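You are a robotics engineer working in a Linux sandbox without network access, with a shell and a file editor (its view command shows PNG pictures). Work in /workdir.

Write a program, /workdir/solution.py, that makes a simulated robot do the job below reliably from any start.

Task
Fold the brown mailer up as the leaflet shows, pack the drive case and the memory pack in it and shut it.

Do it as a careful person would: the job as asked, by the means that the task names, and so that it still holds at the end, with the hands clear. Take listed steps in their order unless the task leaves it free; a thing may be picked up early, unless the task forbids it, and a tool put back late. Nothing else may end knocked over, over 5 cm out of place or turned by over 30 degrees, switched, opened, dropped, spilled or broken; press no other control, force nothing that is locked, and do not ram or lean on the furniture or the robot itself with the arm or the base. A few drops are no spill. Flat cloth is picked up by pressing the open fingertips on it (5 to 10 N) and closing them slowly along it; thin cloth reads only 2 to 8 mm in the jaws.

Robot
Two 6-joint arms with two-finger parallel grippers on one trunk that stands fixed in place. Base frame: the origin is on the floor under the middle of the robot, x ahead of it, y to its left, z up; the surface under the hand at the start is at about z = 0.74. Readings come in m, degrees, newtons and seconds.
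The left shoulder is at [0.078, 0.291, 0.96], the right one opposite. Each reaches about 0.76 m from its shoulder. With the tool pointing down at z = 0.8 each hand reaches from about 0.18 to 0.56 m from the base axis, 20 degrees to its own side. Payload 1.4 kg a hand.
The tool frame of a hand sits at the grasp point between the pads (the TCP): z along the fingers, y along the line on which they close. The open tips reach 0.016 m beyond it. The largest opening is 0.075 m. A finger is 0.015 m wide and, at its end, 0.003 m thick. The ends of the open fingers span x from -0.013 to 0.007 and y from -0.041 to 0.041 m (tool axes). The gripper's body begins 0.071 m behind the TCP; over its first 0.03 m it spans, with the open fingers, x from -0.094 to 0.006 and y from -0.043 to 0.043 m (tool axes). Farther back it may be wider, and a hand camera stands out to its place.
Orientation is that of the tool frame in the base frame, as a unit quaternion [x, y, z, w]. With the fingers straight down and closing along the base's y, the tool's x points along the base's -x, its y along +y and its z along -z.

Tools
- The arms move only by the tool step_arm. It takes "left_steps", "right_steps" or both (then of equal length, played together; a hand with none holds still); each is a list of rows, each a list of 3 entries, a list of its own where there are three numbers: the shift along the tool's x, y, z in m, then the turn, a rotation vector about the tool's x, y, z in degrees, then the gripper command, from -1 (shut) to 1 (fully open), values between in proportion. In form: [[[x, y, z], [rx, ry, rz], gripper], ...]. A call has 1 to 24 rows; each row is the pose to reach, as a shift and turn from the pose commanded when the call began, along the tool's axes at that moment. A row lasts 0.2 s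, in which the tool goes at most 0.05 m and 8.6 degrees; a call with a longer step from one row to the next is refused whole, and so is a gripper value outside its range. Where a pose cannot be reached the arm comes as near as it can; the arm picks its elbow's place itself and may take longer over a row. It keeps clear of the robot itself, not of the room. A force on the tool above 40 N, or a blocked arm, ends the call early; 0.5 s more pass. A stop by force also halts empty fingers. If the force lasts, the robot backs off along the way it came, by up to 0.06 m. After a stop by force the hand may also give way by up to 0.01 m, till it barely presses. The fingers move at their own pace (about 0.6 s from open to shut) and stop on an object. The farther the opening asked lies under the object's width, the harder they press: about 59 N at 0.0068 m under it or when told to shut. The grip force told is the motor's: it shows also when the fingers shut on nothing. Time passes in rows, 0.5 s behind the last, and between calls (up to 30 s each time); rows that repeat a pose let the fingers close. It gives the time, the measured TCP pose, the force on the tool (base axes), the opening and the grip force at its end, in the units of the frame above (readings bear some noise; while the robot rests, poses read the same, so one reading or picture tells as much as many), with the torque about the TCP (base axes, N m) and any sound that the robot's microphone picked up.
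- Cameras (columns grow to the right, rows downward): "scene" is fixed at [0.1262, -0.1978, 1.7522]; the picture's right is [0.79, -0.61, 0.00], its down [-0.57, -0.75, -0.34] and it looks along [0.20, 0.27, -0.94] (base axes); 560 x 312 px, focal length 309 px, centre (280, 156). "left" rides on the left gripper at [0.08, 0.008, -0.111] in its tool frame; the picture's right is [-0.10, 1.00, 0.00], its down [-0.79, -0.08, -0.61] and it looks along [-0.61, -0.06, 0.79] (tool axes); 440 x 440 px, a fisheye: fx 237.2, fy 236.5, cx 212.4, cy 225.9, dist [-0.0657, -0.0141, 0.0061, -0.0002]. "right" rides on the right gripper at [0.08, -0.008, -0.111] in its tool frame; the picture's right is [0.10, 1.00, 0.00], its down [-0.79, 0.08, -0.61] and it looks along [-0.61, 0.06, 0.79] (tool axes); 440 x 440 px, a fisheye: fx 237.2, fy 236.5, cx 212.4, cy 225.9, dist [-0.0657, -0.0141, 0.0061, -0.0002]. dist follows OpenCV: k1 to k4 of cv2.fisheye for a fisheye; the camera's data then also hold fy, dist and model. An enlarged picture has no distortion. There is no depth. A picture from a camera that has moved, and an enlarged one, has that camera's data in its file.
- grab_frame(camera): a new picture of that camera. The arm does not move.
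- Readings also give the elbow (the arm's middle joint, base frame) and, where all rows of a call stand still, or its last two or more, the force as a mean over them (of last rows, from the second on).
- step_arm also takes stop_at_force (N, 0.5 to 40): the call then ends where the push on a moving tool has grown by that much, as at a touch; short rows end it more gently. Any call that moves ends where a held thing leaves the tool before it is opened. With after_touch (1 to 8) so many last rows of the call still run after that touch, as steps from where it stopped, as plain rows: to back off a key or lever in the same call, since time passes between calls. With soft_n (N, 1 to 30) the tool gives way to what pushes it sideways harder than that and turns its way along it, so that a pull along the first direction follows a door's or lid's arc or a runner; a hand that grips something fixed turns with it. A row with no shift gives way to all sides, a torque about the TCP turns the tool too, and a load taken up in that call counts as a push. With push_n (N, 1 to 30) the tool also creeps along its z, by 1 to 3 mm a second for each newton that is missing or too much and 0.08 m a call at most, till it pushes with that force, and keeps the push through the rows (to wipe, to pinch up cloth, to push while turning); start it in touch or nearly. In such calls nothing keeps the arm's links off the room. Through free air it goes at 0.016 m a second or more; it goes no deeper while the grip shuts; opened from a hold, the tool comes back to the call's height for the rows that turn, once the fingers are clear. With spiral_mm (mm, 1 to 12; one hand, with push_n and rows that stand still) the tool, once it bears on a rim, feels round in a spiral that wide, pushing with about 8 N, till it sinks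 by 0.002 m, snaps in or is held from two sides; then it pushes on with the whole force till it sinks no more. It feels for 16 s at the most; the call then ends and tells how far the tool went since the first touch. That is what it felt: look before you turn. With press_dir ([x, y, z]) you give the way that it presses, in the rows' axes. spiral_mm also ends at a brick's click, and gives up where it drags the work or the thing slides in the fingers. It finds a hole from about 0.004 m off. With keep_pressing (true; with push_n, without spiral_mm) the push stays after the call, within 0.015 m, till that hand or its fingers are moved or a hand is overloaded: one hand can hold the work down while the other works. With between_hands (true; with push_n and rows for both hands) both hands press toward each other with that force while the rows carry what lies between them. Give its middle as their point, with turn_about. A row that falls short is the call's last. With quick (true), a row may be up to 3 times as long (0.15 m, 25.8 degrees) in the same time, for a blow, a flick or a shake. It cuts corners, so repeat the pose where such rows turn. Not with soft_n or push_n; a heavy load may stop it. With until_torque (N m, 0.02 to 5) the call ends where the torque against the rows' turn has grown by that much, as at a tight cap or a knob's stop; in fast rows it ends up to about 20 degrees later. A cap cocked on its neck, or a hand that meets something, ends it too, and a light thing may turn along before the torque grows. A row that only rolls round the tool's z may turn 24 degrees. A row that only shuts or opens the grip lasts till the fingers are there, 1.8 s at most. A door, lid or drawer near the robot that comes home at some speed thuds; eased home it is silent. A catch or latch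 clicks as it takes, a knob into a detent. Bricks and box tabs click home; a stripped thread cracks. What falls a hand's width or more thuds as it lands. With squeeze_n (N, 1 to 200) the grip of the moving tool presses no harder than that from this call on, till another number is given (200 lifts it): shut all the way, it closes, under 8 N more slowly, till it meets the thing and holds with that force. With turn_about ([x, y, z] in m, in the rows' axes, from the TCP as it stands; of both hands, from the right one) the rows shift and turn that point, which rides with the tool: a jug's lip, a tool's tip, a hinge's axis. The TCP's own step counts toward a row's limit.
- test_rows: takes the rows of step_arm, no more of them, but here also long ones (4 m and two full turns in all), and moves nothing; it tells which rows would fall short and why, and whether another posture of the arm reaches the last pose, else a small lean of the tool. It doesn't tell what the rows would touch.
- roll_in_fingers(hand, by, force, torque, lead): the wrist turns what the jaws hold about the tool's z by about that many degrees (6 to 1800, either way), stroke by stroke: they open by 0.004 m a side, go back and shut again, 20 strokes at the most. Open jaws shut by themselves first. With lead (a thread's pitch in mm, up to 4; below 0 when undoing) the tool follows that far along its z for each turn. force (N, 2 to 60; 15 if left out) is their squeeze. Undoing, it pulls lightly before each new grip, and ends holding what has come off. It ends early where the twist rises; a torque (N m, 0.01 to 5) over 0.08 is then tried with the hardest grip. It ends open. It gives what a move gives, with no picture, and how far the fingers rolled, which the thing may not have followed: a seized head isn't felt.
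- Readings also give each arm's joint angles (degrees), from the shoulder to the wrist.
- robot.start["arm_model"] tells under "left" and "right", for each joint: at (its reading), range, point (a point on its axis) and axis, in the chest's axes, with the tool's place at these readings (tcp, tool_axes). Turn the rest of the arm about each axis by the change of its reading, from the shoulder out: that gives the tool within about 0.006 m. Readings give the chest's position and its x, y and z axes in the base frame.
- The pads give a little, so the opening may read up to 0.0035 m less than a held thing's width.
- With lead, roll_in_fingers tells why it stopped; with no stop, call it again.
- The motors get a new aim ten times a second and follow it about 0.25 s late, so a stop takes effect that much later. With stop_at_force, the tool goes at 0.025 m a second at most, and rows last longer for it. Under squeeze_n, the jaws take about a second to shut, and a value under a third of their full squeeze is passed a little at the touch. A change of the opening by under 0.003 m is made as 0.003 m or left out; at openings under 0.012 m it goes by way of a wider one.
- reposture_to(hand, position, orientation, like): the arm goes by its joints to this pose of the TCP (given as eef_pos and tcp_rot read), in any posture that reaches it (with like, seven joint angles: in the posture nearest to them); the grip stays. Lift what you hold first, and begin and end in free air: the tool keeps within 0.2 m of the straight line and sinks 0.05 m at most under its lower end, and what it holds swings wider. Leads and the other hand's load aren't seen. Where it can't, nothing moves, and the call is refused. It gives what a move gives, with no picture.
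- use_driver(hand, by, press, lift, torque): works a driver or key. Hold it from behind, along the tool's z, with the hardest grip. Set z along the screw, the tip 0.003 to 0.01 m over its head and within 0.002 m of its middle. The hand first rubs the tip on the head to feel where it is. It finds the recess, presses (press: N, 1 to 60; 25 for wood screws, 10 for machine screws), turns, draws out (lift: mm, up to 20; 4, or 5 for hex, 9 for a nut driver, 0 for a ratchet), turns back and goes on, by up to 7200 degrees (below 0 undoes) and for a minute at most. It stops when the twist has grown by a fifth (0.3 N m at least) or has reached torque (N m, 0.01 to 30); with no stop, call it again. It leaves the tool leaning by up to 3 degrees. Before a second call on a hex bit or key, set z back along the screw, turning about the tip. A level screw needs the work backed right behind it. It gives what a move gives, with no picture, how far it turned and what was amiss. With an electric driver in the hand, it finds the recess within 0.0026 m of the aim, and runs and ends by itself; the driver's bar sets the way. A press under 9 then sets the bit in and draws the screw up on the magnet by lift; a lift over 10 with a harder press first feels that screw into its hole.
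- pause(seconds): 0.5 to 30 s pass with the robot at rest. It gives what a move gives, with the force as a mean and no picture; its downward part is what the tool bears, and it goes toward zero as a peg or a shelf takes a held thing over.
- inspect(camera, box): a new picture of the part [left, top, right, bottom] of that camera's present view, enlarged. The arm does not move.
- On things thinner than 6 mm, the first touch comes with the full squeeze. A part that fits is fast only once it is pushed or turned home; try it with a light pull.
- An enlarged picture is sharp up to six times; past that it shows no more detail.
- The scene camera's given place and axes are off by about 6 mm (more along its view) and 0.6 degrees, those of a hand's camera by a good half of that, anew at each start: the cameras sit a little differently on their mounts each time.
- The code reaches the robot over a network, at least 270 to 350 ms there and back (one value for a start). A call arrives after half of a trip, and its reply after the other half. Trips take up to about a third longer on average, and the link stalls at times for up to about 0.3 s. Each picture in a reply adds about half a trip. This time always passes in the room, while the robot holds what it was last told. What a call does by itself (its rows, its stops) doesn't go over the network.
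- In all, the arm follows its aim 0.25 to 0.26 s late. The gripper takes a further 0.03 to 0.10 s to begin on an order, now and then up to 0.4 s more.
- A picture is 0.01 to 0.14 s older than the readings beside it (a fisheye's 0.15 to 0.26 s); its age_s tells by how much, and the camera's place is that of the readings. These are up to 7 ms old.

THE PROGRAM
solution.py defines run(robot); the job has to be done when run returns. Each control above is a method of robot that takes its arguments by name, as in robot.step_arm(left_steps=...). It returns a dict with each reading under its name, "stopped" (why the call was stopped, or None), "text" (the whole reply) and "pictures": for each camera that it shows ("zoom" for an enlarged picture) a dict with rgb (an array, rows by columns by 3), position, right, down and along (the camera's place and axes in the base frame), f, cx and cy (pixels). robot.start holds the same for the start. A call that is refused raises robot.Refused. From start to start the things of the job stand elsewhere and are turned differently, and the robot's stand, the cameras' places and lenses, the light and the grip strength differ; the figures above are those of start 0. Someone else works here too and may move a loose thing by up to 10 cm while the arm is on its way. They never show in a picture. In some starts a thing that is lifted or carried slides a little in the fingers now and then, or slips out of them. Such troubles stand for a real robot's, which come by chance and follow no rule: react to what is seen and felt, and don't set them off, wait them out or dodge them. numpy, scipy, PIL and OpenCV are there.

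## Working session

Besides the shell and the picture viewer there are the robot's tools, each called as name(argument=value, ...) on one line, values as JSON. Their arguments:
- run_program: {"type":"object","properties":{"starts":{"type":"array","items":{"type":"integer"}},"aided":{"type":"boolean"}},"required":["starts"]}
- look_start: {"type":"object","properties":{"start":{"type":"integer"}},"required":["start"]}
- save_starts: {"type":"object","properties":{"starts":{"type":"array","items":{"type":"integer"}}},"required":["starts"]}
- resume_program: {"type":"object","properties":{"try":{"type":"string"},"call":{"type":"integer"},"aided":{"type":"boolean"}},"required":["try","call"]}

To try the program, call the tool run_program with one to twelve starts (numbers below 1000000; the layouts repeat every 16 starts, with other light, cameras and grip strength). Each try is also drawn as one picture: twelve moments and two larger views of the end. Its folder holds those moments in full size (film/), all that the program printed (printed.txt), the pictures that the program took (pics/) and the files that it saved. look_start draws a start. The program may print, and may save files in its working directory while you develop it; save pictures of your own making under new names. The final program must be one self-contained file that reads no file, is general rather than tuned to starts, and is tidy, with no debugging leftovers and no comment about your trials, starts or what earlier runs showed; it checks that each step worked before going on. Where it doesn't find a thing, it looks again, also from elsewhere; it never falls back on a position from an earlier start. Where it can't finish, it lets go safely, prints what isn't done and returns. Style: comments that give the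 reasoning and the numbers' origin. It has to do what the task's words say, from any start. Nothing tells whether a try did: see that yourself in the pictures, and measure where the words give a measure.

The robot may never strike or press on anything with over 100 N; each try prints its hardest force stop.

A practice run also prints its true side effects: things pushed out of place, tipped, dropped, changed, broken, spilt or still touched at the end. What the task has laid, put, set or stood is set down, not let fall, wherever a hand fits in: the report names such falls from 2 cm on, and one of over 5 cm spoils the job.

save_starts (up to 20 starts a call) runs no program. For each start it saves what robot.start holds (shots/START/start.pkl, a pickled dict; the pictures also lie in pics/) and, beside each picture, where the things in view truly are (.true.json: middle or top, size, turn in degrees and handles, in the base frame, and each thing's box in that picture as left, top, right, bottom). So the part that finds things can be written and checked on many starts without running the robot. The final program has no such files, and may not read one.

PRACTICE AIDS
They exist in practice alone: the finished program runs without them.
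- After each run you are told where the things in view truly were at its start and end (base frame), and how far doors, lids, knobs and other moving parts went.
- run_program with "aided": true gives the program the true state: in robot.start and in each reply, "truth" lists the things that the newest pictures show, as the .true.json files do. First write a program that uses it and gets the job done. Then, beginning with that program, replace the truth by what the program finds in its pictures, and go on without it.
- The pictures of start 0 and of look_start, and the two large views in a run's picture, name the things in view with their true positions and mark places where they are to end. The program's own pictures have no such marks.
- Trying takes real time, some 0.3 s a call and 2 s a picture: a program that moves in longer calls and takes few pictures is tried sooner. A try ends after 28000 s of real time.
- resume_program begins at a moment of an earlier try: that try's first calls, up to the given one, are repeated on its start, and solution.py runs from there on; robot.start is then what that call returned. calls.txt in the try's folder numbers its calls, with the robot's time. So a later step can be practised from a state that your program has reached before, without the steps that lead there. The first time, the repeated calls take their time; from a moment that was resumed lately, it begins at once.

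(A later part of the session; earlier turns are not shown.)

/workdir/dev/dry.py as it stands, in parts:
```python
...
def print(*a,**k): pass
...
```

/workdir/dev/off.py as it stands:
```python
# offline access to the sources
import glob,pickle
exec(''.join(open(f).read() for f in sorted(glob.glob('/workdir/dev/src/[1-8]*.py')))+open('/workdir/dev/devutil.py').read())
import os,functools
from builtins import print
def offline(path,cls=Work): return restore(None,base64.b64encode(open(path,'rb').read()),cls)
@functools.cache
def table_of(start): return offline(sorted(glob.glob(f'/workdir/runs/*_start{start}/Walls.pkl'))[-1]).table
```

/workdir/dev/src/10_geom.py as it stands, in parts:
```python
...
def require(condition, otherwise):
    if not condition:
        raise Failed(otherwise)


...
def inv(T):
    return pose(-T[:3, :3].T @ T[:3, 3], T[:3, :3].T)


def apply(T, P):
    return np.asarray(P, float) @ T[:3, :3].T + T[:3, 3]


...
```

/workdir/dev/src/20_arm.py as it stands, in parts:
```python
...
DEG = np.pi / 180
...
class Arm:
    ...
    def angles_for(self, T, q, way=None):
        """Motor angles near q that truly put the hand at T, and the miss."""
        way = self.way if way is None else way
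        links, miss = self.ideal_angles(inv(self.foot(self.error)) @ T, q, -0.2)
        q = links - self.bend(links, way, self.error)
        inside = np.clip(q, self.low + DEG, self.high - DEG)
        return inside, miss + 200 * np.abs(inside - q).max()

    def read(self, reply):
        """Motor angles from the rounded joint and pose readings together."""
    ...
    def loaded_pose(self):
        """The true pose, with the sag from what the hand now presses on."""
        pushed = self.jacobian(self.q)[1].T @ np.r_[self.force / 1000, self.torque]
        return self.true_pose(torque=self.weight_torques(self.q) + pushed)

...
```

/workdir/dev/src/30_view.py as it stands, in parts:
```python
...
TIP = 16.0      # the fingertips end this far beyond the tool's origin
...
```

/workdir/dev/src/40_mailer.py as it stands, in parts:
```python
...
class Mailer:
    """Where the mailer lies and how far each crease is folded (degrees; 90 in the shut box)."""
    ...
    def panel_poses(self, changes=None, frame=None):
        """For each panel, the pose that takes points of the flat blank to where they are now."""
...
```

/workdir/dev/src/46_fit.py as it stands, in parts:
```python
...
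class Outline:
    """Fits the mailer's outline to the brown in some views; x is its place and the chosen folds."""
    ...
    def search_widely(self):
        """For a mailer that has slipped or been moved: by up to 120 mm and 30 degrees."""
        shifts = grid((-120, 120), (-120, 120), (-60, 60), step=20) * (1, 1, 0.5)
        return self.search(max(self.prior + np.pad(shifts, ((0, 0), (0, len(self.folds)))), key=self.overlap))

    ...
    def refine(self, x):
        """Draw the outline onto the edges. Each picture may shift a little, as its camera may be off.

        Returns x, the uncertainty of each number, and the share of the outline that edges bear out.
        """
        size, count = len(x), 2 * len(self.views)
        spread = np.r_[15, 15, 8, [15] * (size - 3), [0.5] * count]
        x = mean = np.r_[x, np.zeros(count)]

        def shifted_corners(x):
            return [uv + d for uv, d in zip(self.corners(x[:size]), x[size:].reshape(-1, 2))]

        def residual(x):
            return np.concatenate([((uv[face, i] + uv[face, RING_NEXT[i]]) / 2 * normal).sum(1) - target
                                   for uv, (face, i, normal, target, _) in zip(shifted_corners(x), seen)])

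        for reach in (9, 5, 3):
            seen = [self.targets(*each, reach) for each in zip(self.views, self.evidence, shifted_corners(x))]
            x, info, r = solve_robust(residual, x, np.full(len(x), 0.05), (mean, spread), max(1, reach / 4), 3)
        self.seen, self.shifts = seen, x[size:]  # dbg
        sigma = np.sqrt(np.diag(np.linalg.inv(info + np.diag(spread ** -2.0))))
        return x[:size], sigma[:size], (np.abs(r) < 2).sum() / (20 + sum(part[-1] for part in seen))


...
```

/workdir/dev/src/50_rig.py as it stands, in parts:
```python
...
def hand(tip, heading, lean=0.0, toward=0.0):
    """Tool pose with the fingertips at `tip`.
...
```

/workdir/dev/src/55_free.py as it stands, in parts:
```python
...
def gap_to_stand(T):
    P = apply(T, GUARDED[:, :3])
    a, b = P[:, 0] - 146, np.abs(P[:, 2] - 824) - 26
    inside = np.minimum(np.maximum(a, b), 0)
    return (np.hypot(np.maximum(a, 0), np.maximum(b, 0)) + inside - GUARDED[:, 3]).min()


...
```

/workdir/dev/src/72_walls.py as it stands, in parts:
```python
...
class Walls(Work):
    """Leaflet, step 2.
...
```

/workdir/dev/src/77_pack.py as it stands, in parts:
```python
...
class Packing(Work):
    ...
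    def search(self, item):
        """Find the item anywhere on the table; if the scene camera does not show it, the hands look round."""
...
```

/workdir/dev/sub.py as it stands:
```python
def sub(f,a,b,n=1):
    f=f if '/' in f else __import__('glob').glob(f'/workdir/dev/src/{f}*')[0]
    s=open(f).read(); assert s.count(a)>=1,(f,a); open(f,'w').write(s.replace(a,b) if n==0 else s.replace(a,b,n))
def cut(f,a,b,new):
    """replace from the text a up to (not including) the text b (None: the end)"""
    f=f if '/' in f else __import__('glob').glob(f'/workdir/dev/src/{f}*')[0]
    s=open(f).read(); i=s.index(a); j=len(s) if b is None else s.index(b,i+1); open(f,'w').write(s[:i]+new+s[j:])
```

```bash
cd /workdir
sed -n '/--- Packing/,$p' runs/083_start9/out.txt | cut -c1-170; echo =====8; sed -n '/--- Packing/,$p' runs/083_start8/out.txt | cut -c1-200
```

```text
--- Packing t=585 call 285
L26 Packing.run+3 [421.4   1.5  -0. ] err [-0.  -0.4  0.1] lid:1 q 0.91 | 
over memory pack [ 319.8 -460.9   69.6] 0.79 [ 2.1 -0.3 -0.3]
   memory pack 42.7 [-101.4 -465.2    3.5] [-1.  0.  1.] 
L27 Packing.put+16 [421.6   1.9   0.1] err [ 0.2 -0.2  0.1]  q 0.91 | 
   over [  3.5 -27.2  28.5] [ 1.  1. -1.] 
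   down [  1.8 -28.4   5.8] [-1. -1.  6.] 
L28 Packing.look_inside+4 [421.5  -2.8   0.3] err [-0.8  0.1  0. ]  q 0.76 | 
  in box memory pack [   2.3  -51.6 -175.1] 0.751 0
  in box drive case [-116.1  295.6  -10.1] 0.748 0
inside [  2.6 -50.5   4.6] 0.82 [ 0.   0.4 -0. ]
over drive case [305.6 292.8 -10.5] 0.74 [-0.2 -0.7 -0.4]
   drive case 37.8 [-116.6  296.4    0.9] [-1.  0.  3.] 
L29 Packing.put+16 [421.8  -3.1   0.7] err [-0.4  0.   0.5]  q 0.81 | 
   over [ 8.9 28.1 27.8] [-1.  1. -0.] 
   down [ 9.8 28.1  9.6] [-1.  3.  3.] 
L30 Packing.look_inside+4 [421.4  -3.    0.5] err [-0.9  0.2  0.5]  q 0.9 | 
  in box memory pack [   2.   -51.6 -176.3] 0.751 0
  in box drive case [  8.3  24.4 -89.3] 0.751 0
inside [  9.2  22.4 -89.5] 0.75 [-0.  -1.7  0.1]
--- Lid t=711 call 365
L31 Lid.run+4 [420.2  -3.2   0.6] err [-0.4 -0.1  0.8] lid:1(+1) q 0.86 | back=90
   bent 150 148 F2.4 [ 39.5  36.3 106.5] [-3.  2. -0.] wingL=148
   dwelt 30.200000000000003 [ 40.4  37.7 106. ] [-1.  1.  1.] 
L32 Lid.run+8 [419.   -4.5   1.1] err [ 0.6 -0.3  0.5] lid:2(+2) wingL:91(+3) q 0.86 | wingL=88
   bent 110 126 F5.6 [ 40.   21.6 143.3] [ 0. -0.  4.] flap=126
   dwelt [ 37.3  23.9 139.5] [-0.  1.  3.] 
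L33 Lid.run+10 [420.7  -3.2   1.3] err [-0.6  1.3  0.6] lid:3(+2) flap:72(-1) q 0.85 | flap=73
L34 Lid.run+15 [421.   -4.1   0.2] err [-1.3  0.   0.2] lid:2(+2) flap:43(-1) wingL:75(-13) q 0.86 | flap=44
   bent 150 150 F2.6 [ 39.4 -34.7 102.4] [ 0. -2. -0.] lid=-2 flap=46 wingR=148
   dwelt 30.599999999999998 [ 38.  -35.2 102.9] [ 1. -0.  1.] 
L35 Lid.run+19 [422.1  -4.2   0.3] err [0.7 0.5 0.4] lid:1(+3) flap:46(-1) wingR:88(+0) q 0.81 | wingR=88
   [-1.9  0.5 -3.9] [ 24.5  24.5 177.1] [-0.  0.  9.] lid=8 flap=48
   [-2.7 -0.2 -5.1] [  6.7  25.2 171.3] [ 1. -2.  8.] lid=17
   [-1.6 -0.1 -5.7] [ -7.9  25.1 165. ] [-1.  0.  8.] lid=26 flap=43
   [ 2.6 -0.7 -3.1] [-24.6  25.7 153.7] [-3.  3. 10.] lid=37 flap=35
   [ 2.6 -0.7 -2.3] [-24.6  25.7 152.9] [-3.  2.  8.] 
L36 Lid.run+23 [421.1  -2.5   0.3] err [-0.3  2.2  0.4] lid:23(+4) flap:119(+64) wingL:68(-20) wingR:85(-3) q 0.88 | lid=19 flap=54
   [ 7.2 -3.2  6.7] [  5.9  18.2 157.2] [-3.  1.  0.] lid=22 flap=72
   [-4.8  2.1 -3.4] [ 12.1  12.8 143.9] [-3. -0.  1.] flap=95
   [1.7 0.7 0.2] [  7.4  14.3 125.6] [-6.  1.  1.] lid=29 flap=111
   [1.6 1.1 0.4] [  6.5  13.9 118.8] [-1. -0.  3.] flap=118
   [-4.6 -1.3  2.1] [  4.9  16.2 112.3] [ 1. -1.  1.] flap=125
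   [-6.2 -0.7 -2.7] [ -3.2  15.7 106.4] [ 1. -1.  1.] lid=36 flap=128
   [-6.4 -0.2 -8.9] [-9.1 15.2 98. ] [2. 2. 4.] lid=45
   [ 4.  -0.5  0.9] [-23.3  15.6  74.4] [1. 0. 4.] lid=72 flap=116
L37 Lid.run+25 [421.1  -3.7   0.4] err [-0.3  1.   0.5] lid:76(+4) flap:118(+2) q 0.87 | 
   bent 92 90 F4.5 [-35.1  20.   68.4] [-0.  2.  6.] lid=91 flap=88
   dwelt [-35.1  19.6  68.7] [ 0.  2. 10.] 
L38 Lid.run+28 [420.   -2.2   0.7] err [-0.6  2.1  0.4] lid:89(-2) flap:87(-1) q 0.85 | 
L39 Lid.run+33 [419.6  -3.3   0.5] err [-0.8 -0.6  0.6] lid:90 flap:86 q 0.9 | 
=====8
--- Packing t=533 call 265
L25 Packing.run+3 [421.8   0.4   0.1] err [-0.5 -1.4  0.2] lid:1 q 0.91 | 
over memory pack [ 540.9 -400.2  -34.7] 0.77 [-0.9  1.3 -0.4]
   memory pack 42.7 [ 117.5 -400.5    2.2] [-2.  1.  1.] back=89
L26 Packing.put+16 [421.4   1.4   0.2] err [-1.1 -0.3  0.2]  q 0.87 | 
   over [  4.  -28.8  27.7] [ 1.  1. -1.] 
   down [  2.5 -29.6   5.4] [-1. -1.  6.] 
L27 Packing.look_inside+4 [422.8  -4.3   0.5] err [-0.7 -1.2 -0.1]  q 0.9 | 
  in box memory pack [   6.1  -50.7 -174.5] 0.751 0
  in box drive case [117.8 341.3 -10.5] 0.748 0
inside [  7.1 -48.6   5. ] 0.89 [ 1.   0.1 -0.2]
over drive case [539.2 339.3 -10.5] 0.74 [-0.  -0.3 -0.2]
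   drive case 37.6 [118.6 342.1  -1.5] [ 0.  1. -1.] 
L28 Packing.put+16 [422.6  -3.6   0.7] err [-0.8 -0.3  0.1]  q 0.83 | 
   over [10.9 28.  28.5] [ 2. -1. -2.] 
   down [ 7.8 28.4  7.4] [-2.  3.  2.] 
      way left 4 -inf [-70 150 220]
Trying again, as the left hand does not reach [408. -29. 861.].
search drive case [433.  21. -89.] 0.48
search drive case [433.9 -16.1 -88. ] 0.47
search drive case [433.   24.5 -89.5] 0.72
over drive case [302.1  75.1  26.8] 0.47 [-110.1  175.   -49. ]
search drive case [412.4 -99.   76. ] 0.39
search drive case [ 390.9 -154.4   59. ] 0.51
search drive case [411.8 -99.   76. ] 0.55
search drive case [ 410.9 -101.3   79.5] 0.44
search drive case [368.  -27.3  47. ] 0.88
stopped: stopped in row 7 (right hand): the force on the tool passed its limit at 69 N (the readings are from after the stop); the commanded pose is now the measured one
Trying again, as stopped in row 7 (right hand): the force on the tool passed its limit at 69 N (the readings are from after the stop); the commanded pose is now the measured one.
search drive case [ 418.3 -164.9   51.6] 0.22
search drive case [425.7 144.8 -64.5] 0.27
search drive case [430.2 368.1  12. ] 0.3
search drive case [491.5 112.2 -14.5] 0.27
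search drive case [ 491.5 -104.3   15. ] 0.27
Trying again, as the drive case was not found.
search drive case [415.8 218.2 -40. ] 0.23
search drive case [494.6 348.5 -13. ] 0.27
heard: thud, thud, thud
search drive case [577.8 371.3  10.9] 0.28
search drive case [491.8 113.2 -14.5] 0.27
search drive case [ 496.5 -103.6   12. ] 0.27
Trying again, as the drive case was not found.
search drive case [327.3 -71.3  25. ] 0.26
search drive case [491.7 349.6 -10.1] 0.26
search drive case [443.5 370.1   7.5] 0.27
search drive case [492.5 109.2 -12. ] 0.26
search drive case [428.6 104.   64.5] 0.27
FAILED the drive case was not found ['run', 'keep_trying', 'pack_drive']
```

```bash
cd /workdir && for s in 3 1; do echo ==== $s; sed -n '/--- Lid/,$p' runs/083_start$s/out.txt | cut -c1-170; done; echo ==== 14; grep -A3 'Trying again' runs/083_start14/out.txt | head -5; echo ==== 7; sed -n '/--- left/,$p' runs/083_start7/out.txt | cut -c1-170; echo ==== 9;  sed -n '/--- left/,/--- Pack/p' runs/083_start9/out.txt | tail -n +7| cut -c1-170
```

```text
==== 3
--- Lid t=682 call 342
L31 Lid.run+4 [421.4  -5.7   1. ] err [-0.7 -0.2  0.4] lid:2(+2) q 0.86 | 
   bent 150 150 F2.6 [ 41.3  34.3 103.9] [-1.  1.  1.] wingL=146
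   dwelt 29.4 [ 41.8  34.5 103.7] [-1.  1. -0.] wingL=149
L32 Lid.run+8 [421.1  -6.2   1.4] err [ 0.2 -0.4  0.2] lid:2(+2) wingL:88(-0) q 0.85 | wingL=88
   bent 110 128 F2.7 [ 33.   23.1 139.7] [ 3. -2. -1.] flap=117
   dwelt [ 34.8  24.1 139.3] [ 1. -1.  1.] flap=124
L33 Lid.run+10 [423.8  -0.3   1.3] err [-0.8 -1.7  0.9] lid:3(+5) flap:96(-7) q 0.75 | lid=-2 flap=103
FAILED the fingers missed the flap ['run', 'pinch_flap', 'pinched']
==== 1
--- Lid t=687 call 359
L31 Lid.run+4 [420.2  -4.4   0.1] err [-0.5 -0.1  0.2] lid:2(+2) q 0.82 | back=90
   bent 150 152 F2.0 [ 38.8  32.7 105.2] [-1.  2.  1.] wingL=148
   dwelt 30.099999999999998 [ 38.3  34.9 104.7] [-1.  1. -0.] 
L32 Lid.run+8 [420.1  -6.1   1. ] err [ 0.7 -0.3  0.5] lid:3(+2) wingL:86(-2) q 0.84 | wingL=88
   bent 110 120 F8.2 [ 84.3  22.5 160.9] [ 6. -0.  8.] flap=32 wingR=3
   dwelt [ 84.3  22.9 160.6] [6. 0. 8.] 
L33 Lid.run+10 [416.6  -5.9   3.6] err [0.8 0.7 0. ] lid:1(-1) flap:41(+18) q 0.78 | flap=23
L34 Lid.run+15 [419.7  -4.4   2.4] err [-0.8  1.3  0.5] lid:5(+3) flap:44(+5) wingL:118(+30) q 0.79 | flap=40 wingR=1
   bent 150 149 F2.6 [ 38.7 -35.8 104.5] [ 1. -1.  0.] wingR=147
   dwelt 30.900000000000002 [ 37.4 -37.3 104.6] [-1. -1.  2.] 
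L35 Lid.run+19 [422.1  -4.8   1.6] err [ 1.4  1.7 -0.7] lid:6(+3) flap:38(-1) wingR:78(-9) q 0.84 | wingR=87
   [1.4 0.7 1.1] [ 22.6  24.4 172.4] [-1. -1.  9.] lid=13 flap=42
   [1.2 0.8 0.9] [  4.2  24.2 165.7] [-2. -2.  8.] lid=21
   [0.5 0.4 2.3] [ -8.7  24.6 157.5] [-1. -3.  5.] lid=28 flap=38
   [-0.2 -0.1  2.9] [-20.6  25.1 148.3] [-0. -2.  3.] lid=36 flap=34
   [ 0.5 -0.   3.8] [-21.2  25.1 147.4] [ 0. -1.  1.] 
L36 Lid.run+23 [421.6  -4.6   1.7] err [-0.1  1.   0.3] lid:23(+4) flap:121(+98) wingL:67(-21) wingR:79(-8) q 0.76 | lid=19 flap=22
   [ 2.7 -4.   7.1] [ 11.9  19.1 157.4] [1. 0. 1.] lid=16
   [-4.8  0.2  3.9] [ 13.3  14.6 137.3] [-2.  1. -1.] 
   [-1.   1.2 -3.9] [ 11.2  13.7 130.3] [-5.  3.  3.] 
   [-10.2   3.6 -12.9] [ 19.3  11.1 132.8] [ 1. -0.  9.] lid=12 flap=30
   [ -8.5   4.5 -11.7] [  9.6  10.3 126.7] [ 4. -1.  7.] lid=20
   [ -5.7   3.8 -12.7] [ -3.   11.1 117.1] [ 1. -1. 10.] lid=31
   [ -5.3   2.7 -18.3] [ -9.6  12.2 108.2] [-2.  2. 12.] lid=39
   [ -7.4   2.6 -21.9] [-11.4  12.2  97.9] [-8.  5. 18.] lid=53 flap=24
L37 Lid.run+25 [424.3  -3.6   1.3] err [ 2.5  1.9 -0.1] lid:48(-5) flap:124(+100) q 0.75 | 
FAILED the flap did not go in ['run']
==== 14
Trying again, as the left hand does not reach [405. -29. 861.].
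search drive case [427.  20. -89.] 0.78
Trying again, as no hand gets at the drive case.
search drive case [427.  20. -89.] 0.76
Trying again, as no hand gets at the drive case.
==== 7
--- left t=472 call 233
   dwelt [ 27.3 -58.9  18. ] [-0. -1.  0.] beR=145
L21 Sides.ears+3 [418.9   4.5  -0.3] err [-0.7  0.6  0.3] beR:87(+2) back:88 q 0.93 | beR=85
   dwelt [-24.3 -63.6  28.5] [ 1. -1. -1.] feR=144
L22 Sides.ears+3 [419.9   4.6   0.5] err [-1.   0.   0.2] feR:82(-2) back:88 q 0.92 | feR=84
L23 Sides.run+30 [421.8   6.    0.6] err [-0.6  1.2  0.2] outerR:31(+2) q 0.91 | outerR=28 topR=10 innerR=9
L24 Sides.close+3 [421.6   5.3   0.4] err [-0.3  0.4  0. ] outerR:93(+3) q 0.91 | feR=90 beR=90 outerR=90 topR=1 innerR=1
   up [-30.8 -90.4  82.7] [-1.  0.  1.] topR=4
   0 [-33.4 -84.2  80.7] [ 2. -5.  1.] topR=15 innerR=9
   3 [-33.3 -78.1  77.9] [ 3. -4.  4.] topR=36
   6 [-33.3 -73.6  71.5] [ 1. -3.  4.] topR=62
   9 [-34.1 -72.4  61. ] [-1. -1.  3.] topR=96
   12 [-32.6 -70.3  56.9] [-0. -0.  4.] topR=99 innerR=16
   15 [-32.5 -72.6  50.8] [-3. -3.  7.] innerR=35
   18 [-31.  -74.4  49. ] [-2. -2.  7.] innerR=46
   deep [-19.1 -92.5  24.6] [-1.  1.  2.] innerR=52
   shut 14.7 [-19.2 -81.6  25.9] [-1. -2.  7.] topR=74 innerR=97
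FAILED the side wall did not close round the ears ['run', 'close', 'roll_side']
==== 9
L24 Sides.close+3 [421.6   2.6   0. ] err [0.2 0.4 0.1] outerR:92(+3) q 0.91 | feR=90 beR=90 outerR=90 topR=1 innerR=1
   up [-30.9 -92.4  80.7] [-2. -0.  1.] topR=4
   0 [-35.2 -85.3  79.5] [ 1. -5.  0.] topR=16 innerR=9
   3 [-34.7 -79.9  77. ] [ 2. -5.  3.] topR=35
   6 [-34.8 -74.6  70.1] [ 1. -2.  2.] topR=65
   9 [-35.6 -73.2  60.3] [-0. -1.  4.] topR=99
   12 [-36.  -69.2  56.5] [-3. -1.  7.] innerR=15
   15 [-34.3 -73.5  49.7] [-2. -3.  7.] innerR=40
   18 [-33.5 -74.1  46.4] [-1. -1.  4.] innerR=48
   deep [-21.  -93.1  21.8] [-1.  1.  3.] innerR=53
   shut 8.5 [-19.6 -87.4  22.9] [0. 2. 3.] topR=74 innerR=106
heard: click, click
   1 [-18.8 -86.9  21.7] [ 1.  1. 20.] topR=81 innerR=100
L25 Sides.run+33 [420.8   4.4   0.2] err [-0.6  0.2  0.2]  q 0.87 | 
--- Packing t=585 call 285
```

```bash
cd /workdir && cat dev/fv.py | head -30; sed -i 's/075/RUN/' /dev/null; python3 dev/fv.py 083/3/33 083/9/36 | tail -3
```

```text
# fv.py run/start/n ... : picture + classes + true outline (cyan) and fitted (red)
exec(open('/workdir/dev/off.py').read())
import sys
rows=[]; cls='-c' in sys.argv; hands='-h' in sys.argv
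for a in [a for a in sys.argv[1:] if a[0]!='-']:
    r,s,n=a.split('/'); d=pickle.load(open(f'/workdir/runs/{r}_start{s}/look{n}.pkl','rb')); b=Mailer((0,0,0)); b.__dict__.update(d['box']); views=unpacked(d['views'])[hands:]
    t=Mailer(b.place if d['place'] is None else d['place']); t.pivot=b.pivot; t.fold.update(b.fold); t.fold.update({k:v for k,v in d['fold'].items() if k!='floor' or k in d['folds']})
    try: fit_really(b,views,d['folds'],table_of(s))
    except Failed: pass
    tiles=[]
    for v in views:
        img=v.rgb[...,::-1].copy()
        for bx,c in ((t,(255,255,0)),(b,(0,0,255))):
            o=Outline(bx,[v],[],table_of(s)); m=o.mask(v,o.corners(o.prior)[0])
            cv2.drawContours(img,cv2.findContours(m,cv2.RETR_LIST,cv2.CHAIN_APPROX_NONE)[0],-1,c,1)
        cl=np.full(v.rgb.shape,60,np.uint8); cl[v.mat]=(0,120,0); cl[v.grey]=(200,200,200); cl[v.card]=(0,140,250); cl[~v.open]//=2
        for im in (img,cl)[:1+cls]: tiles.append(cv2.resize(im,(int(im.shape[1]*330/im.shape[0]),330)))
    rows.append(np.hstack(tiles))
W=max(r.shape[1] for r in rows); cv2.imwrite('/workdir/pics/m.png',np.vstack([np.pad(r,((0,0),(0,W-r.shape[1]),(0,0))) for r in rows]))sed: couldn't edit /dev/null: not a regular file
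```

View /workdir/pics/m.png

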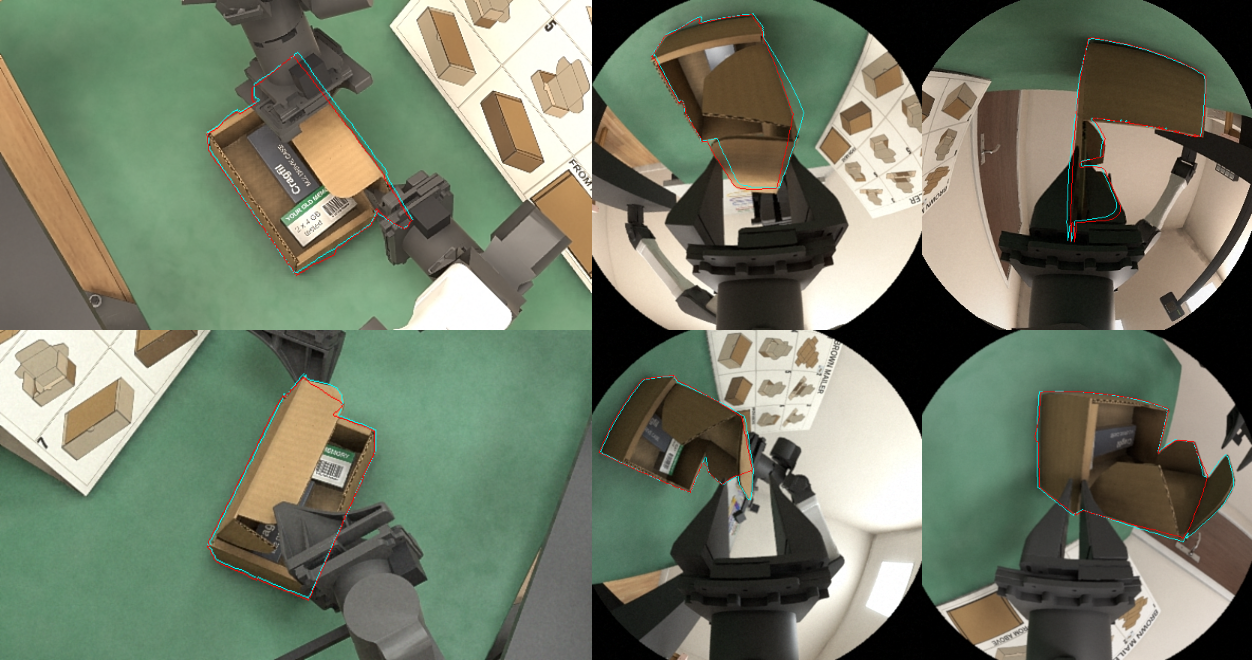

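```bash
cd /workdir && cat > /tmp/a.py <<'E'
exec(open('/workdir/dev/off.py').read())
ws=[offline(f,Lid) for f in sorted(glob.glob('runs/083_*/Walls.pkl'))]
for x in (420,450):
  for lean in (55,62,70,76,82):
    out=[]
    for w in ws:
        w.box=Mailer((x,0,0)); w.box.fold.update(back=90); a=w.rig.left
        up=w.box.panel_poses()['flap']; T0=w.box.hand(1,(54,30,186),-90,lean,-90); q=a.angles_for(w.box.hand(1,(0,200,110),-60,40,-90),a.home)[0]; q0=None
        for f in range(0,160,2):
            T=w.box.panel_poses({'flap':f})['flap']@inv(up)@T0; qq,m=a.angles_for(T,q)
            if m>1 or gap_to_stand(T)<3: break
            q=qq; q0=q if q0 is None else q0
        out.append(f)
    print(x,lean,out,None if q0 is None else (q0/DEG).round(),(q/DEG).round())
E
python3 /tmp/a.py
```

```text
420 55 [84, 86, 82, 84, 86, 84] [ 19.  33.  81.  40.  39. -60.] [ 29.  33. 146. -86.  64. -87.]
420 62 [84, 86, 82, 84, 86, 84] [ 17.  32.  87.  31.  32. -58.] [ 25.  35. 145. -86.  53. -87.]
420 70 [86, 88, 82, 86, 88, 84] [ 15.  32.  94.  17.  25. -53.] [ 21.  37. 141. -85.  41. -87.]
420 76 [86, 90, 84, 88, 90, 86] [ 14.  32. 100.   3.  19. -45.] [ 19.  40. 138. -86.  33. -88.]
420 82 [88, 94, 84, 90, 94, 88] [ 13.  33. 107. -19.  15. -32.] [ 16.  42. 134. -87.  24. -88.]
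450 55 [88, 90, 86, 88, 90, 88] [ 18.  41.  69.  46.  38. -62.] [ 27.  39. 140. -87.  62. -89.]
450 62 [88, 90, 86, 88, 90, 88] [ 16.  39.  75.  37.  32. -60.] [ 23.  40. 138. -86.  51. -89.]
450 70 [90, 92, 88, 90, 92, 90] [ 14.  38.  83.  23.  24. -55.] [ 19.  43. 134. -87.  39. -90.]
450 76 [92, 96, 88, 92, 96, 92] [ 13.  38.  90.   9.  19. -47.] [ 17.  45. 130. -87.  31. -91.]
450 82 [96, 102, 92, 98, 102, 96] [ 12.  38.  97. -13.  14. -34.] [ 15.  48. 126. -87.  23. -94.]
```

```bash
cd /workdir && cat > dev/tr.py <<'E'
# tr.py rundir state.pkl function [L|R|LR] : tips and forces in the box frame for the calls made inside a function
exec(open('/workdir/dev/off.py').read())
import sys,json
R,st,fn=sys.argv[1:4]; which=(sys.argv[4:] or ['LR'])[0]
w=offline(f'{R}/{st}.pkl'); F=inv(w.box.frame)
for blk in open(R+'/log.txt').read().split('\n#'):
    head,*lines=blk.split('\n')
    if f"'{fn}'" not in head or 'step_arm' not in head: continue
    r={}
    for l in lines:
        k,_,v=l.partition(': ')
        try: r[k]=json.loads(v)
        except Exception: pass
    o=[head.split()[0]]
    for a in w.rig.arms:
        if a.name[0].upper() in which:
            a.read(r); T=F@a.loaded_pose(); o+=[apply(T,TIP*Z),(F[:3,:3]@a.force).round(),round(a.opening)]
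    print(*o)
E
for s in 1 9 3; do python3 dev/tr.py runs/083_start$s Lid crack | tail -12; echo; done
```

```text
390 [ 74.   22.4 174. ] [2. 0. 8.] 55 [ 56.5 -69.2  94.8] [-1. -1.  7.] 2
391 [ 78.3  25.5 158.9] [2. 1. 7.] 51 [ 54.8 -68.1  94. ] [ 0. -3.  6.] 2
392 [ 81.5  23.7 161.6] [ 6. -0.  8.] 51 [ 54.2 -68.1  95. ] [-1. -1.  7.] 2
404 [ 42.1  25.2 176.8] [-1.  0. 10.] 2 [  94.7 -119.8  101.9] [ 4. -1. -1.] 56
405 [ 41.6  26.1 175.4] [-2.  0.  9.] 2 [  72.1 -118.   102. ] [3. 0. 0.] 56
406 [ 39.7  24.3 174.6] [-2.  2.  8.] 2 [  65.3 -113.9  103. ] [ 6. -1. -2.] 56
407 [ 40.2  25.5 174. ] [-3.  2.  8.] 2 [  50.1 -107.8  102.4] [ 3. -1. -0.] 56
408 [ 40.7  23.  177. ] [-1.  2. 10.] 2 [ 39.5 -93.1 100.9] [ 2. -1. -1.] 56
409 [ 40.4  23.  176.6] [-0.  1.  9.] 2 [ 41.3 -80.  101.6] [ 0. -2.  0.] 56
410 [ 40.5  23.7 176.1] [-0.  3.  9.] 2 [ 41.6 -68.2 104.2] [-0. -2.  1.] 46
411 [ 40.5  23.3 176.3] [-1.  1.  9.] 2 [ 35.3 -48.9 102.4] [ 1. -1.  0.] 37
412 [ 40.4  23.7 175.9] [-1.  2.  9.] 2 [ 37.4 -36.4 104.3] [ 1. -1.  0.] 31

391 [ 50.6  17.3 192.6] [ 4. -1.  4.] 56 [ 52.6 -68.5  93.3] [-4. -0.  6.] 2
392 [ 43.5  20.5 168.8] [-1. -0.  4.] 56 [ 53.2 -67.6  93.9] [-0. -1.  6.] 2
393 [ 37.9  22.4 143.1] [ 0. -0.  4.] 51 [ 53.3 -66.   93.7] [ 3. -1.  4.] 2
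405 [ 46.2  23.7 180. ] [ 1. -1.  7.] 2 [  90.8 -124.3   97.5] [ 3. -2. -1.] 56
406 [ 47.8  26.1 177.6] [-2.  1.  7.] 2 [  68.3 -120.3   98.8] [ 3.  1. -1.] 56
407 [ 47.8  24.4 178.8] [-1.  2.  7.] 2 [  62.  -115.9  100.9] [ 5. -3. -0.] 56
408 [ 47.5  23.4 179.7] [0. 1. 7.] 2 [  50.5 -108.3  100.6] [ 2. -3. -0.] 56
409 [ 47.5  23.8 179.4] [0. 1. 7.] 2 [ 41.9 -94.6 101.1] [ 5. -2. -1.] 56
410 [ 47.7  23.5 179.9] [1. 1. 7.] 2 [ 42.8 -80.6 101.6] [ 0. -4.  1.] 56
411 [ 47.6  23.4 179.9] [1. 1. 8.] 2 [ 44.5 -68.5 101.8] [-0. -3.  1.] 45
412 [ 47.7  24.1 179.4] [1. 1. 7.] 2 [ 36.5 -47.9 102.1] [-1. -2.  2.] 36
413 [ 46.4  23.8 178.1] [0. 2. 6.] 2 [ 39.3 -36.9 102.4] [ 0. -2. -0.] 31

355 [ 30.8  59.6 101.7] [-2.  2.  1.] 42 [ 48.  -65.8  93.3] [-1. -1.  7.] 2
356 [ 32.7  42.7 101.9] [ 0.  2. -0.] 34 [ 47.9 -65.7  93.2] [-2.  0.  6.] 2
357 [ 33.1  34.2 103.9] [-1.  1.  1.] 32 [ 48.1 -65.8  92.9] [1. 1. 5.] 2
364 [ 91.8  14.9 210.9] [ 4. -2.  1.] 56 [ 49.2 -67.1  93. ] [-0. -0.  8.] 2
365 [ 64.4  13.3 207.9] [ 7. -0.  3.] 56 [ 51.7 -68.3  92.5] [-7. -0.  8.] 2
366 [ 58.8  14.8 204.8] [2. 1. 4.] 56 [ 51.6 -68.1  92.4] [-5. -1.  7.] 2
367 [ 58.3  16.  203.3] [2. 1. 5.] 56 [ 51.8 -68.1  92.4] [-4. -3.  7.] 2
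368 [ 59.8  15.  199.6] [3. 0. 7.] 56 [ 51.4 -68.1  91.8] [-4. -2.  4.] 2
369 [ 58.   15.  195.2] [3. 1. 7.] 56 [ 52.4 -67.8  92.9] [-2. -3.  8.] 2
370 [ 44.6  18.3 170.3] [-0. -0.  6.] 56 [ 51.4 -67.7  92.2] [-2. -2.  6.] 2
371 [ 32.   25.2 138.2] [ 1. -1.  4.] 51 [ 50. -65.  93.] [0. 1. 6.] 2
372 [ 31.4  24.  140.5] [ 3. -2. -1.] 51 [ 51.3 -66.3  93.1] [0. 1. 6.] 2
```

```bash
cd /workdir && cat > /tmp/a.py <<'E'
exec(open('/workdir/dev/off.py').read())
ws=[offline(f,Lid) for f in sorted(glob.glob('runs/083_*/Walls.pkl'))+sorted(glob.glob('runs/075_*/Walls.pkl'))]
for tip in (0,22,26,30):
  for lean in (45,55):
    out=[]
    for w in ws:
        w.box=Mailer((420,0,0)); w.box.fold.update(back=90); a=w.rig.right; b=w.rig.left
        up=w.box.panel_poses(); T0=w.box.hand(-1,(54,25,182),-90,lean,-90); H=w.box.hand(1,(54,66,98),-90,70,-90)
        q=a.angles_for(w.box.hand(-1,(0,200,110),-60,40,-90),a.home)[0]
        w.box.pivot=55; w.box.fold['floor']=-tip
        for f in range(0,160,2):
            T=w.box.panel_poses({'flap':f})['flap']@inv(up['flap'])@T0; qq,m=a.angles_for(T,q)
            if (m>1 or gap_to_stand(T)<3) and f>40: break
            q=qq
        qh,mh=b.angles_for(w.box.panel_poses()['lid']@inv(up['lid'])@H,b.angles_for(H,b.home)[0])
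        out.append((f,round(mh)))
    print(tip,lean,*out,(q/DEG).round(),(qh/DEG).round())
E
python3 /tmp/a.py
```

```text
0 45 (86, 0) (84, 0) (84, 0) (84, 0) (84, 0) (84, 0) (88, 0) (86, 0) (84, 0) (84, 0) [ 37.  32. 148. -85.  79. -83.] [ 10.  41.  99.  15.  22. -65.]
0 55 (86, 0) (84, 0) (84, 0) (82, 0) (84, 0) (82, 0) (86, 0) (86, 0) (82, 0) (84, 0) [ 30.  33. 147. -87.  63. -84.] [ 10.  41.  99.  15.  22. -65.]
22 45 (114, 0) (110, 0) (110, 0) (42, 0) (42, 0) (42, 0) (114, 0) (42, 0) (42, 0) (42, 0) [ 23. 117.   3.  87.  53. -62.] [  8.  64.  57.  58.  18. -67.]
22 55 (114, 0) (110, 0) (112, 0) (42, 0) (42, 0) (110, 0) (42, 0) (114, 0) (42, 0) (42, 0) [ 19. 117.   3.  87.  42. -62.] [  8.  64.  57.  58.  18. -67.]
26 45 (118, 0) (42, 0) (116, 0) (114, 0) (42, 0) (114, 0) (42, 0) (42, 0) (42, 0) (42, 0) [ 22. 117.   3.  87.  51. -62.] [  8.  71.  44.  68.  17. -67.]
26 55 (42, 0) (114, 0) (116, 0) (42, 0) (116, 0) (42, 0) (120, 0) (42, 0) (114, 0) (116, 0) [ 25.  47. 130. -87.  58. -87.] [  8.  71.  44.  68.  17. -67.]
30 45 (124, 0) (42, 4) (120, 0) (118, 0) (42, 0) (42, 0) (42, 0) (42, 0) (42, 0) (42, 0) [ 21. 117.   3.  87.  49. -62.] [  8.  84.  20.  85.  16. -68.]
30 55 (124, 0) (42, 4) (120, 0) (120, 0) (120, 0) (120, 0) (126, 0) (42, 0) (42, 0) (120, 0) [ 24.  49. 127. -86.  57. -87.] [  8.  84.  20.  85.  16. -68.]
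```

```bash
cd /workdir && export OMP_NUM_THREADS=1; python3 dev/fv.py -c 083/9/36 083/1/36 083/1/37| tail -3; python3 -c "
import cv2; i=cv2.imread('pics/m.png'); cv2.imwrite('pics/m.png',cv2.resize(i,None,fx=.7,fy=.7))"; cat dev/ft.py
```

```text
# ft.py mode glob : refit the dumped looks; mode a = all views, h = hand cameras only
exec(open('/workdir/dev/off.py').read())
import sys,time
from multiprocessing import Pool
def load(f):
    d=pickle.load(open(f,'rb')); b=Mailer((0,0,0)); b.__dict__.update(d['box']); return d,b,unpacked(d['views'])
def one(f):
    d,b,views=load(f); t=time.time()
    if d['place'] is None: return None
    try: fit_really(b,views[sys.argv[1]=='h':],d['folds'],table_of(f.split('_start')[1].split('/')[0]))
    except Failed: pass
    e={k:b.fold[k]-d['fold'][k] for k in d['folds'] if k in d['fold']}
    return f,d['label'],b.place-d['place'],e,b.quality,time.time()-t,d['folds']
if __name__=='__main__':
    cv2.setNumThreads(1)
    R=[r for r in Pool(2).map(one,sorted(sum((glob.glob(f'/workdir/runs/{g}.pkl') for g in sys.argv[2:]),[]))) if r]
    for f,l,e,ef,q,t,folds in R:
        if np.abs(e*(1,1,2)).max()>2.8 or any(abs(x)>4.5 for x in ef.values()) or q[0]<0.55:
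            print(f[14:-4].replace('_start','/').replace('look',''),l,e,' '.join(f'{short(k)}:{x:+.0f}~{q[1][3+folds.index(k)]:.1f}' for k,x in ef.items()),'q',q[0])
    print(len(R),'median abs',np.median(np.abs([r[2] for r in R]),0),'95%',np.percentile(np.abs([r[2] for r in R]),95,0),'time',np.mean([r[5] for r in R]).round(1))
```

View /workdir/pics/m.png

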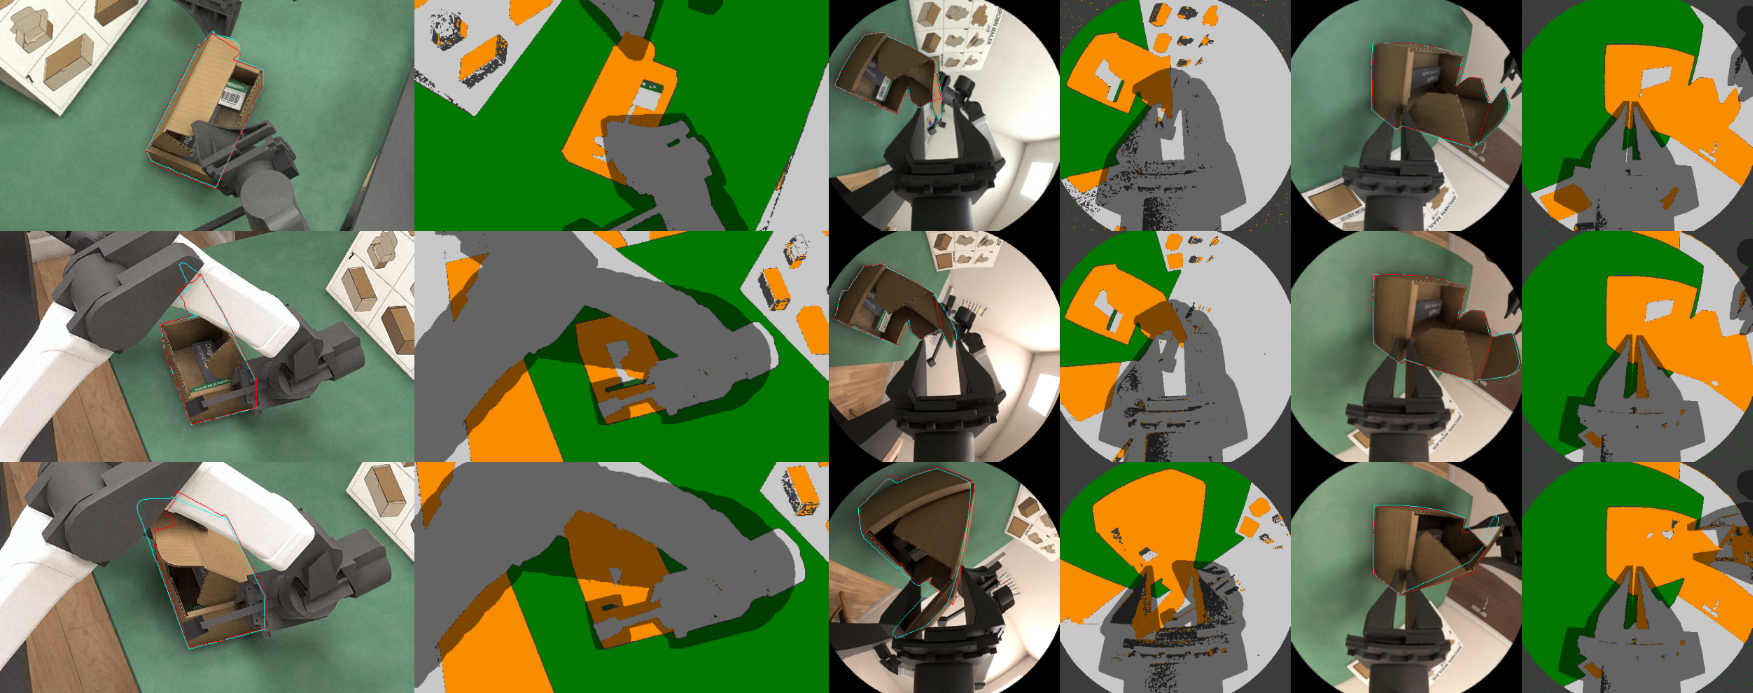

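```bash
cd /workdir && export OMP_NUM_THREADS=1; python3 - <<'E'
exec(open('/workdir/dev/sub.py').read())
sub('46','''        Returns x, the uncertainty of each number, and the share of the outline that edges bear out.''','''        Returns x, and how many pieces of the outline the edges bear out and do not bear out.''')
cut('46','        sigma = np.sqrt(',None,'''        self.sigma = np.sqrt(np.diag(np.linalg.inv(info + np.diag(spread ** -2.0))))  # dbg
        hits = (np.abs(r) < 2).sum()
        return x[:size], hits, sum(part[-1] for part in seen) - hits


def fit_mailer(box, views, folds, table):
    """Set the mailer's place and the named folds from pictures."""
    outline = Outline(box, views, folds, table)
    x, hits, misses = first = outline.refine(outline.search(outline.prior))
    fits, odd = [first], np.abs(x - outline.prior) > 12
    if odd[3:].any():       # the search tends to hide a panel that does not stand against the mat
        fits += [outline.refine(np.r_[x[:3], np.where(odd, outline.prior, x)[3:]])]
    if hits < 1.5 * (misses + 20):      # of a right outline, 70 to 95 % is borne out
        fits += [outline.refine(outline.prior), outline.refine(outline.search_widely())]
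    x, hits, misses = max(fits, key=lambda fit: fit[1] - fit[2] / 4)
    box.quality = (round(hits / (hits + misses + 20), 2), outline.sigma)  # dbg
    require(hits > 0.4 * (misses + 20), "the mailer was not recognised")
    box.place = x[:3]
    box.fold.update(zip(folds, x[3:]))


''')
E
time python3 dev/ft.py a '083*/look*' | cut -c1-150
```

```text
083/1/12 Walls.run+39 [0.1 0.9 0.1] front:+1~0.4 back:+1~0.1 beL:+6~2.2 beR:+0~0.4 q 0.82
083/1/15 Sides.ears+3 [-0.1 -0.5  0.1] beL:+7~4.4 back:+1~0.1 q 0.88
083/1/16 Sides.ears+3 [ 0.5 -0.9  0.1] feL:-15~11.7 back:+1~0.1 q 0.86
083/1/18 Sides.close+3 [ 0.9 -0.9 -0.1] outerL:+5~0.4 q 0.65
083/1/33 Lid.run+10 [0.8 0.7 0. ] lid:-1~0.1 flap:+18~7.2 q 0.78
083/1/34 Lid.run+15 [-0.9  0.9  0.5] lid:+3~0.1 flap:+6~7.8 wingL:-10~2.3 q 0.8
083/1/35 Lid.run+19 [ 1.4  1.7 -0.7] lid:+3~0.1 flap:-1~5.8 wingR:-9~1.8 q 0.84
083/1/36 Lid.run+23 [-0.2  0.9  0.3] lid:+4~0.1 flap:+15~1.3 wingL:+10~2.3 wingR:-7~3.6 q 0.75
083/1/37 Lid.run+25 [ 2.5  1.9 -0.1] lid:-5~0.4 flap:+100~1.0 q 0.75
083/14/16 Sides.ears+3 [ 0.7 -0.7  0.2] feL:-9~11.0 back:+1~0.1 q 0.88
083/14/17 Sides.run+11 [-0.5 -1.2  0.1] back:+1~0.1 innerL:-5~1.2 q 0.9
083/3/16 Sides.ears+3 [-1.8 -1.4 -0.1] feL:-12~11.3 back:+0~0.1 q 0.9
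083/3/17 Sides.run+11 [-1.5 -1.4 -0. ] back:+1~0.1 innerL:-5~1.1 q 0.91
083/3/18 Sides.close+3 [-1.3 -2.9 -0. ] outerL:+2~0.3 q 0.68
083/3/30 Packing.look_inside+4 [ 3.7  1.7 -0.2]  q 0.76
083/3/33 Lid.run+10 [-0.8 -1.7  0.9] lid:+5~0.1 flap:-7~13.1 q 0.75
083/8/05 Walls.run+14 [ 4.6 -1.3  0.3] floor:+0~0.1 innerL:+4~0.5 q 0.7
083/8/06 Walls.run+18 [ 1.4 -1.1 -0.4] floor:+0~0.1 front:-7~2.1 q 0.83
083/8/15 Sides.ears+3 [-0.8 -0.3 -0.1] feL:-13~11.3 back:+1~0.1 q 0.9
083/8/17 Sides.close+3 [ 0.1 -0.4  0.1] outerL:+5~0.3 q 0.78
083/8/21 Sides.ears+3 [ 0.2  0.1 -0.2] feR:-5~1.8 q 0.86
083/9/22 Sides.ears+3 [-0.  -0.4  0.3] feR:-5~2.1 q 0.91
083/9/34 Lid.run+15 [-1.3  0.   0.2] lid:+2~0.1 flap:-1~0.6 wingL:-13~2.1 q 0.86
083/9/36 Lid.run+23 [-0.5  1.9  0.5] lid:+4~0.2 flap:-3~0.5 wingL:-16~2.2 wingR:+5~3.5 q 0.89
190 median abs [0.7 0.6 0.1] 95% [2.1 1.9 0.5] time 0.2
real	0m26.242s
user	0m50.750s
sys	0m0.405s
```

```bash
cd /workdir && for s in 1 3 7 8 9 14; do grep -A7 ' deep ' runs/083_start$s/out.txt | grep -v -E '^(L[0-9]|--|FAIL)|dwelt|over|memory' | tr -s ' ' | tr '\n' '|' | sed 's/| deep/\n deep/g' | sed 's/heard: //g; s/top[LR]/t/g; s/inner[LR]/i/g'; echo; done | cut -c1-330; sed -n '/--- ears/,/--- left/p' runs/083_start1/out.txt | cut -c1-130
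```

```text
 deep [-19.9 95.4 19.6] [-1. 1. 3.] i=56| shut 8.4 [-18.1 87.7 20.3] [ 1. -2. 3.] t=68 i=112| 1 [-15.3 89.4 19.9] [ 0. -1. 20.] t=72 i=108| 2 [-15.4 90.3 19.4] [-1. -1. 19.] t=76 i=104|click, click| 4 [-16.1 90.2 19.2] [-2. -0. 21.] t=80 i=101
 deep [-18.6 -92.7 21.5] [-1. 0. 3.] i=54| shut 8.5 [-17.5 -86.3 21.9] [1. 2. 3.] t=74 i=106|click, click| 1 [-16.4 -89.3 22.7] [-2. 1. 21.] t=80 i=100|
 deep [-19. 95.6 20.5] [0. 1. 2.] i=55| shut 8.4 [-19. 88.1 22. ] [ 1. -2. 3.] t=70 i=110|click, click| 1 [-18.6 88.8 19.6] [-1. -1. 20.] t=80 i=100
 deep [-19.5 -93.3 22. ] [-0. 0. 2.] i=53| shut 8.4 [-17.8 -87.1 22.3] [2. 3. 2.] t=74 i=107|click, click| 1 [-18. -88.9 20.6] [-0. -0. 21.] t=80 i=100|
 deep [-19.5 93.9 22. ] [-1. -0. 2.] i=54| shut 8.4 [-19.7 88.1 23.4] [-0. -2. 3.] t=70 i=111|click, click| 1 [-17.5 89. 22.9] [-1. -1. 22.] outerL=90 t=80 i=100
 deep [-19.1 -92.5 24.6] [-1. 1. 2.] i=52| shut 14.7 [-19.2 -81.6 25.9] [-1. -2. 7.] t=74 i=97|
 deep [-19.9 94.5 22.2] [-1. 0. 3.] i=54| shut 8.4 [-19.5 87.9 23.2] [ 2. -2. 2.] t=70 i=110|click, click| 1 [-17.4 90.3 25.2] [-2. 1. 22.] t=81 i=100
 deep [-19.1 -93.8 22. ] [0. 0. 2.] i=52| shut 8.4 [-17.7 -87.5 23.6] [1. 2. 4.] t=68 i=112|click, click| 1 [-16.7 -89.1 22. ] [ 0. 0. 21.] t=80 i=100|
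 deep [-18. 93.3 23.4] [ 1. -0. 3.] | shut 8.5 [-17.6 87. 24. ] [ 1. -3. 3.] t=70 i=111|click, click| 1 [-18.4 89.1 23.2] [-2. 0. 22.] t=81 i=100
 deep [-21. -93.1 21.8] [-1. 1. 3.] i=53| shut 8.5 [-19.6 -87.4 22.9] [0. 2. 3.] t=74 i=106|click, click| 1 [-18.8 -86.9 21.7] [ 1. 1. 20.] t=81 i=100|
 deep [-19.3 95.5 23.3] [-1. 2. 4.] | shut 8.7 [-18.4 89.9 23. ] [ 1. -1. 2.] t=72 i=108|click, click| 1 [-16.6 91.7 23.8] [-2. 1. 21.] outerL=90 t=81 i=100
 deep [-20.1 -93.5 23.2] [-1. -1. 3.] i=53| shut 8.7 [-20.6 -87.6 23. ] [-1. 2. 2.] t=74 i=107|click, click| 1 [-17.7 -88.1 22.8] [-1. 1. 21.] t=80 i=100|
--- ears t=421 call 202
L18 Sides.close+3 [418.6  -0.7   0.2] err [ 0.9 -0.9 -0.1] outerL:95(+5) q 0.65 | back=84 feL=90 beL=90 outerL=90
   up [-29.7  88.7  83.7] [-0. -0. -0.] topL=8
   0 [-31.1  81.3  81.1] [1. 3. 1.] topL=16 innerL=21
   3 [-30.3  75.5  76.7] [3. 3. 2.] topL=35 innerL=24
   6 [-31.   70.3  69.1] [ 0. -0.  3.] topL=59
   9 [-30.8  72.1  56.8] [-0. -0.  3.] topL=93
   12 [-31.3  73.6  52.1] [-2.  1.  5.] topL=95 innerL=35
stopped: stopped in row 3 (left hand): the held thing left the tool; the commanded pose is now the measured one
   15 [-29.3  75.5  46.9] [-1.  1.  5.] topL=98 innerL=51
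   deep [-19.9  95.4  19.6] [-1.  1.  3.] innerL=56
   shut 8.4 [-18.1  87.7  20.3] [ 1. -2.  3.] topL=68 innerL=112
   1 [-15.3  89.4  19.9] [ 0. -1. 20.] topL=72 innerL=108
   2 [-15.4  90.3  19.4] [-1. -1. 19.] topL=76 innerL=104
heard: click, click
   4 [-16.1  90.2  19.2] [-2. -0. 21.] topL=80 innerL=101
L19 Sides.run+16 [418.7  -2.4  -0. ] err [-1.   0.2  0. ] front:92(+1) back:88(+1) q 0.8 | back=88
L20 Sides.run+20 [421.1  -0.1  -0.1] err [ 0.2 -0.2 -0.1] beR:-10 feR:-11(+1) q 0.81 | 
--- left t=470 call 233
```

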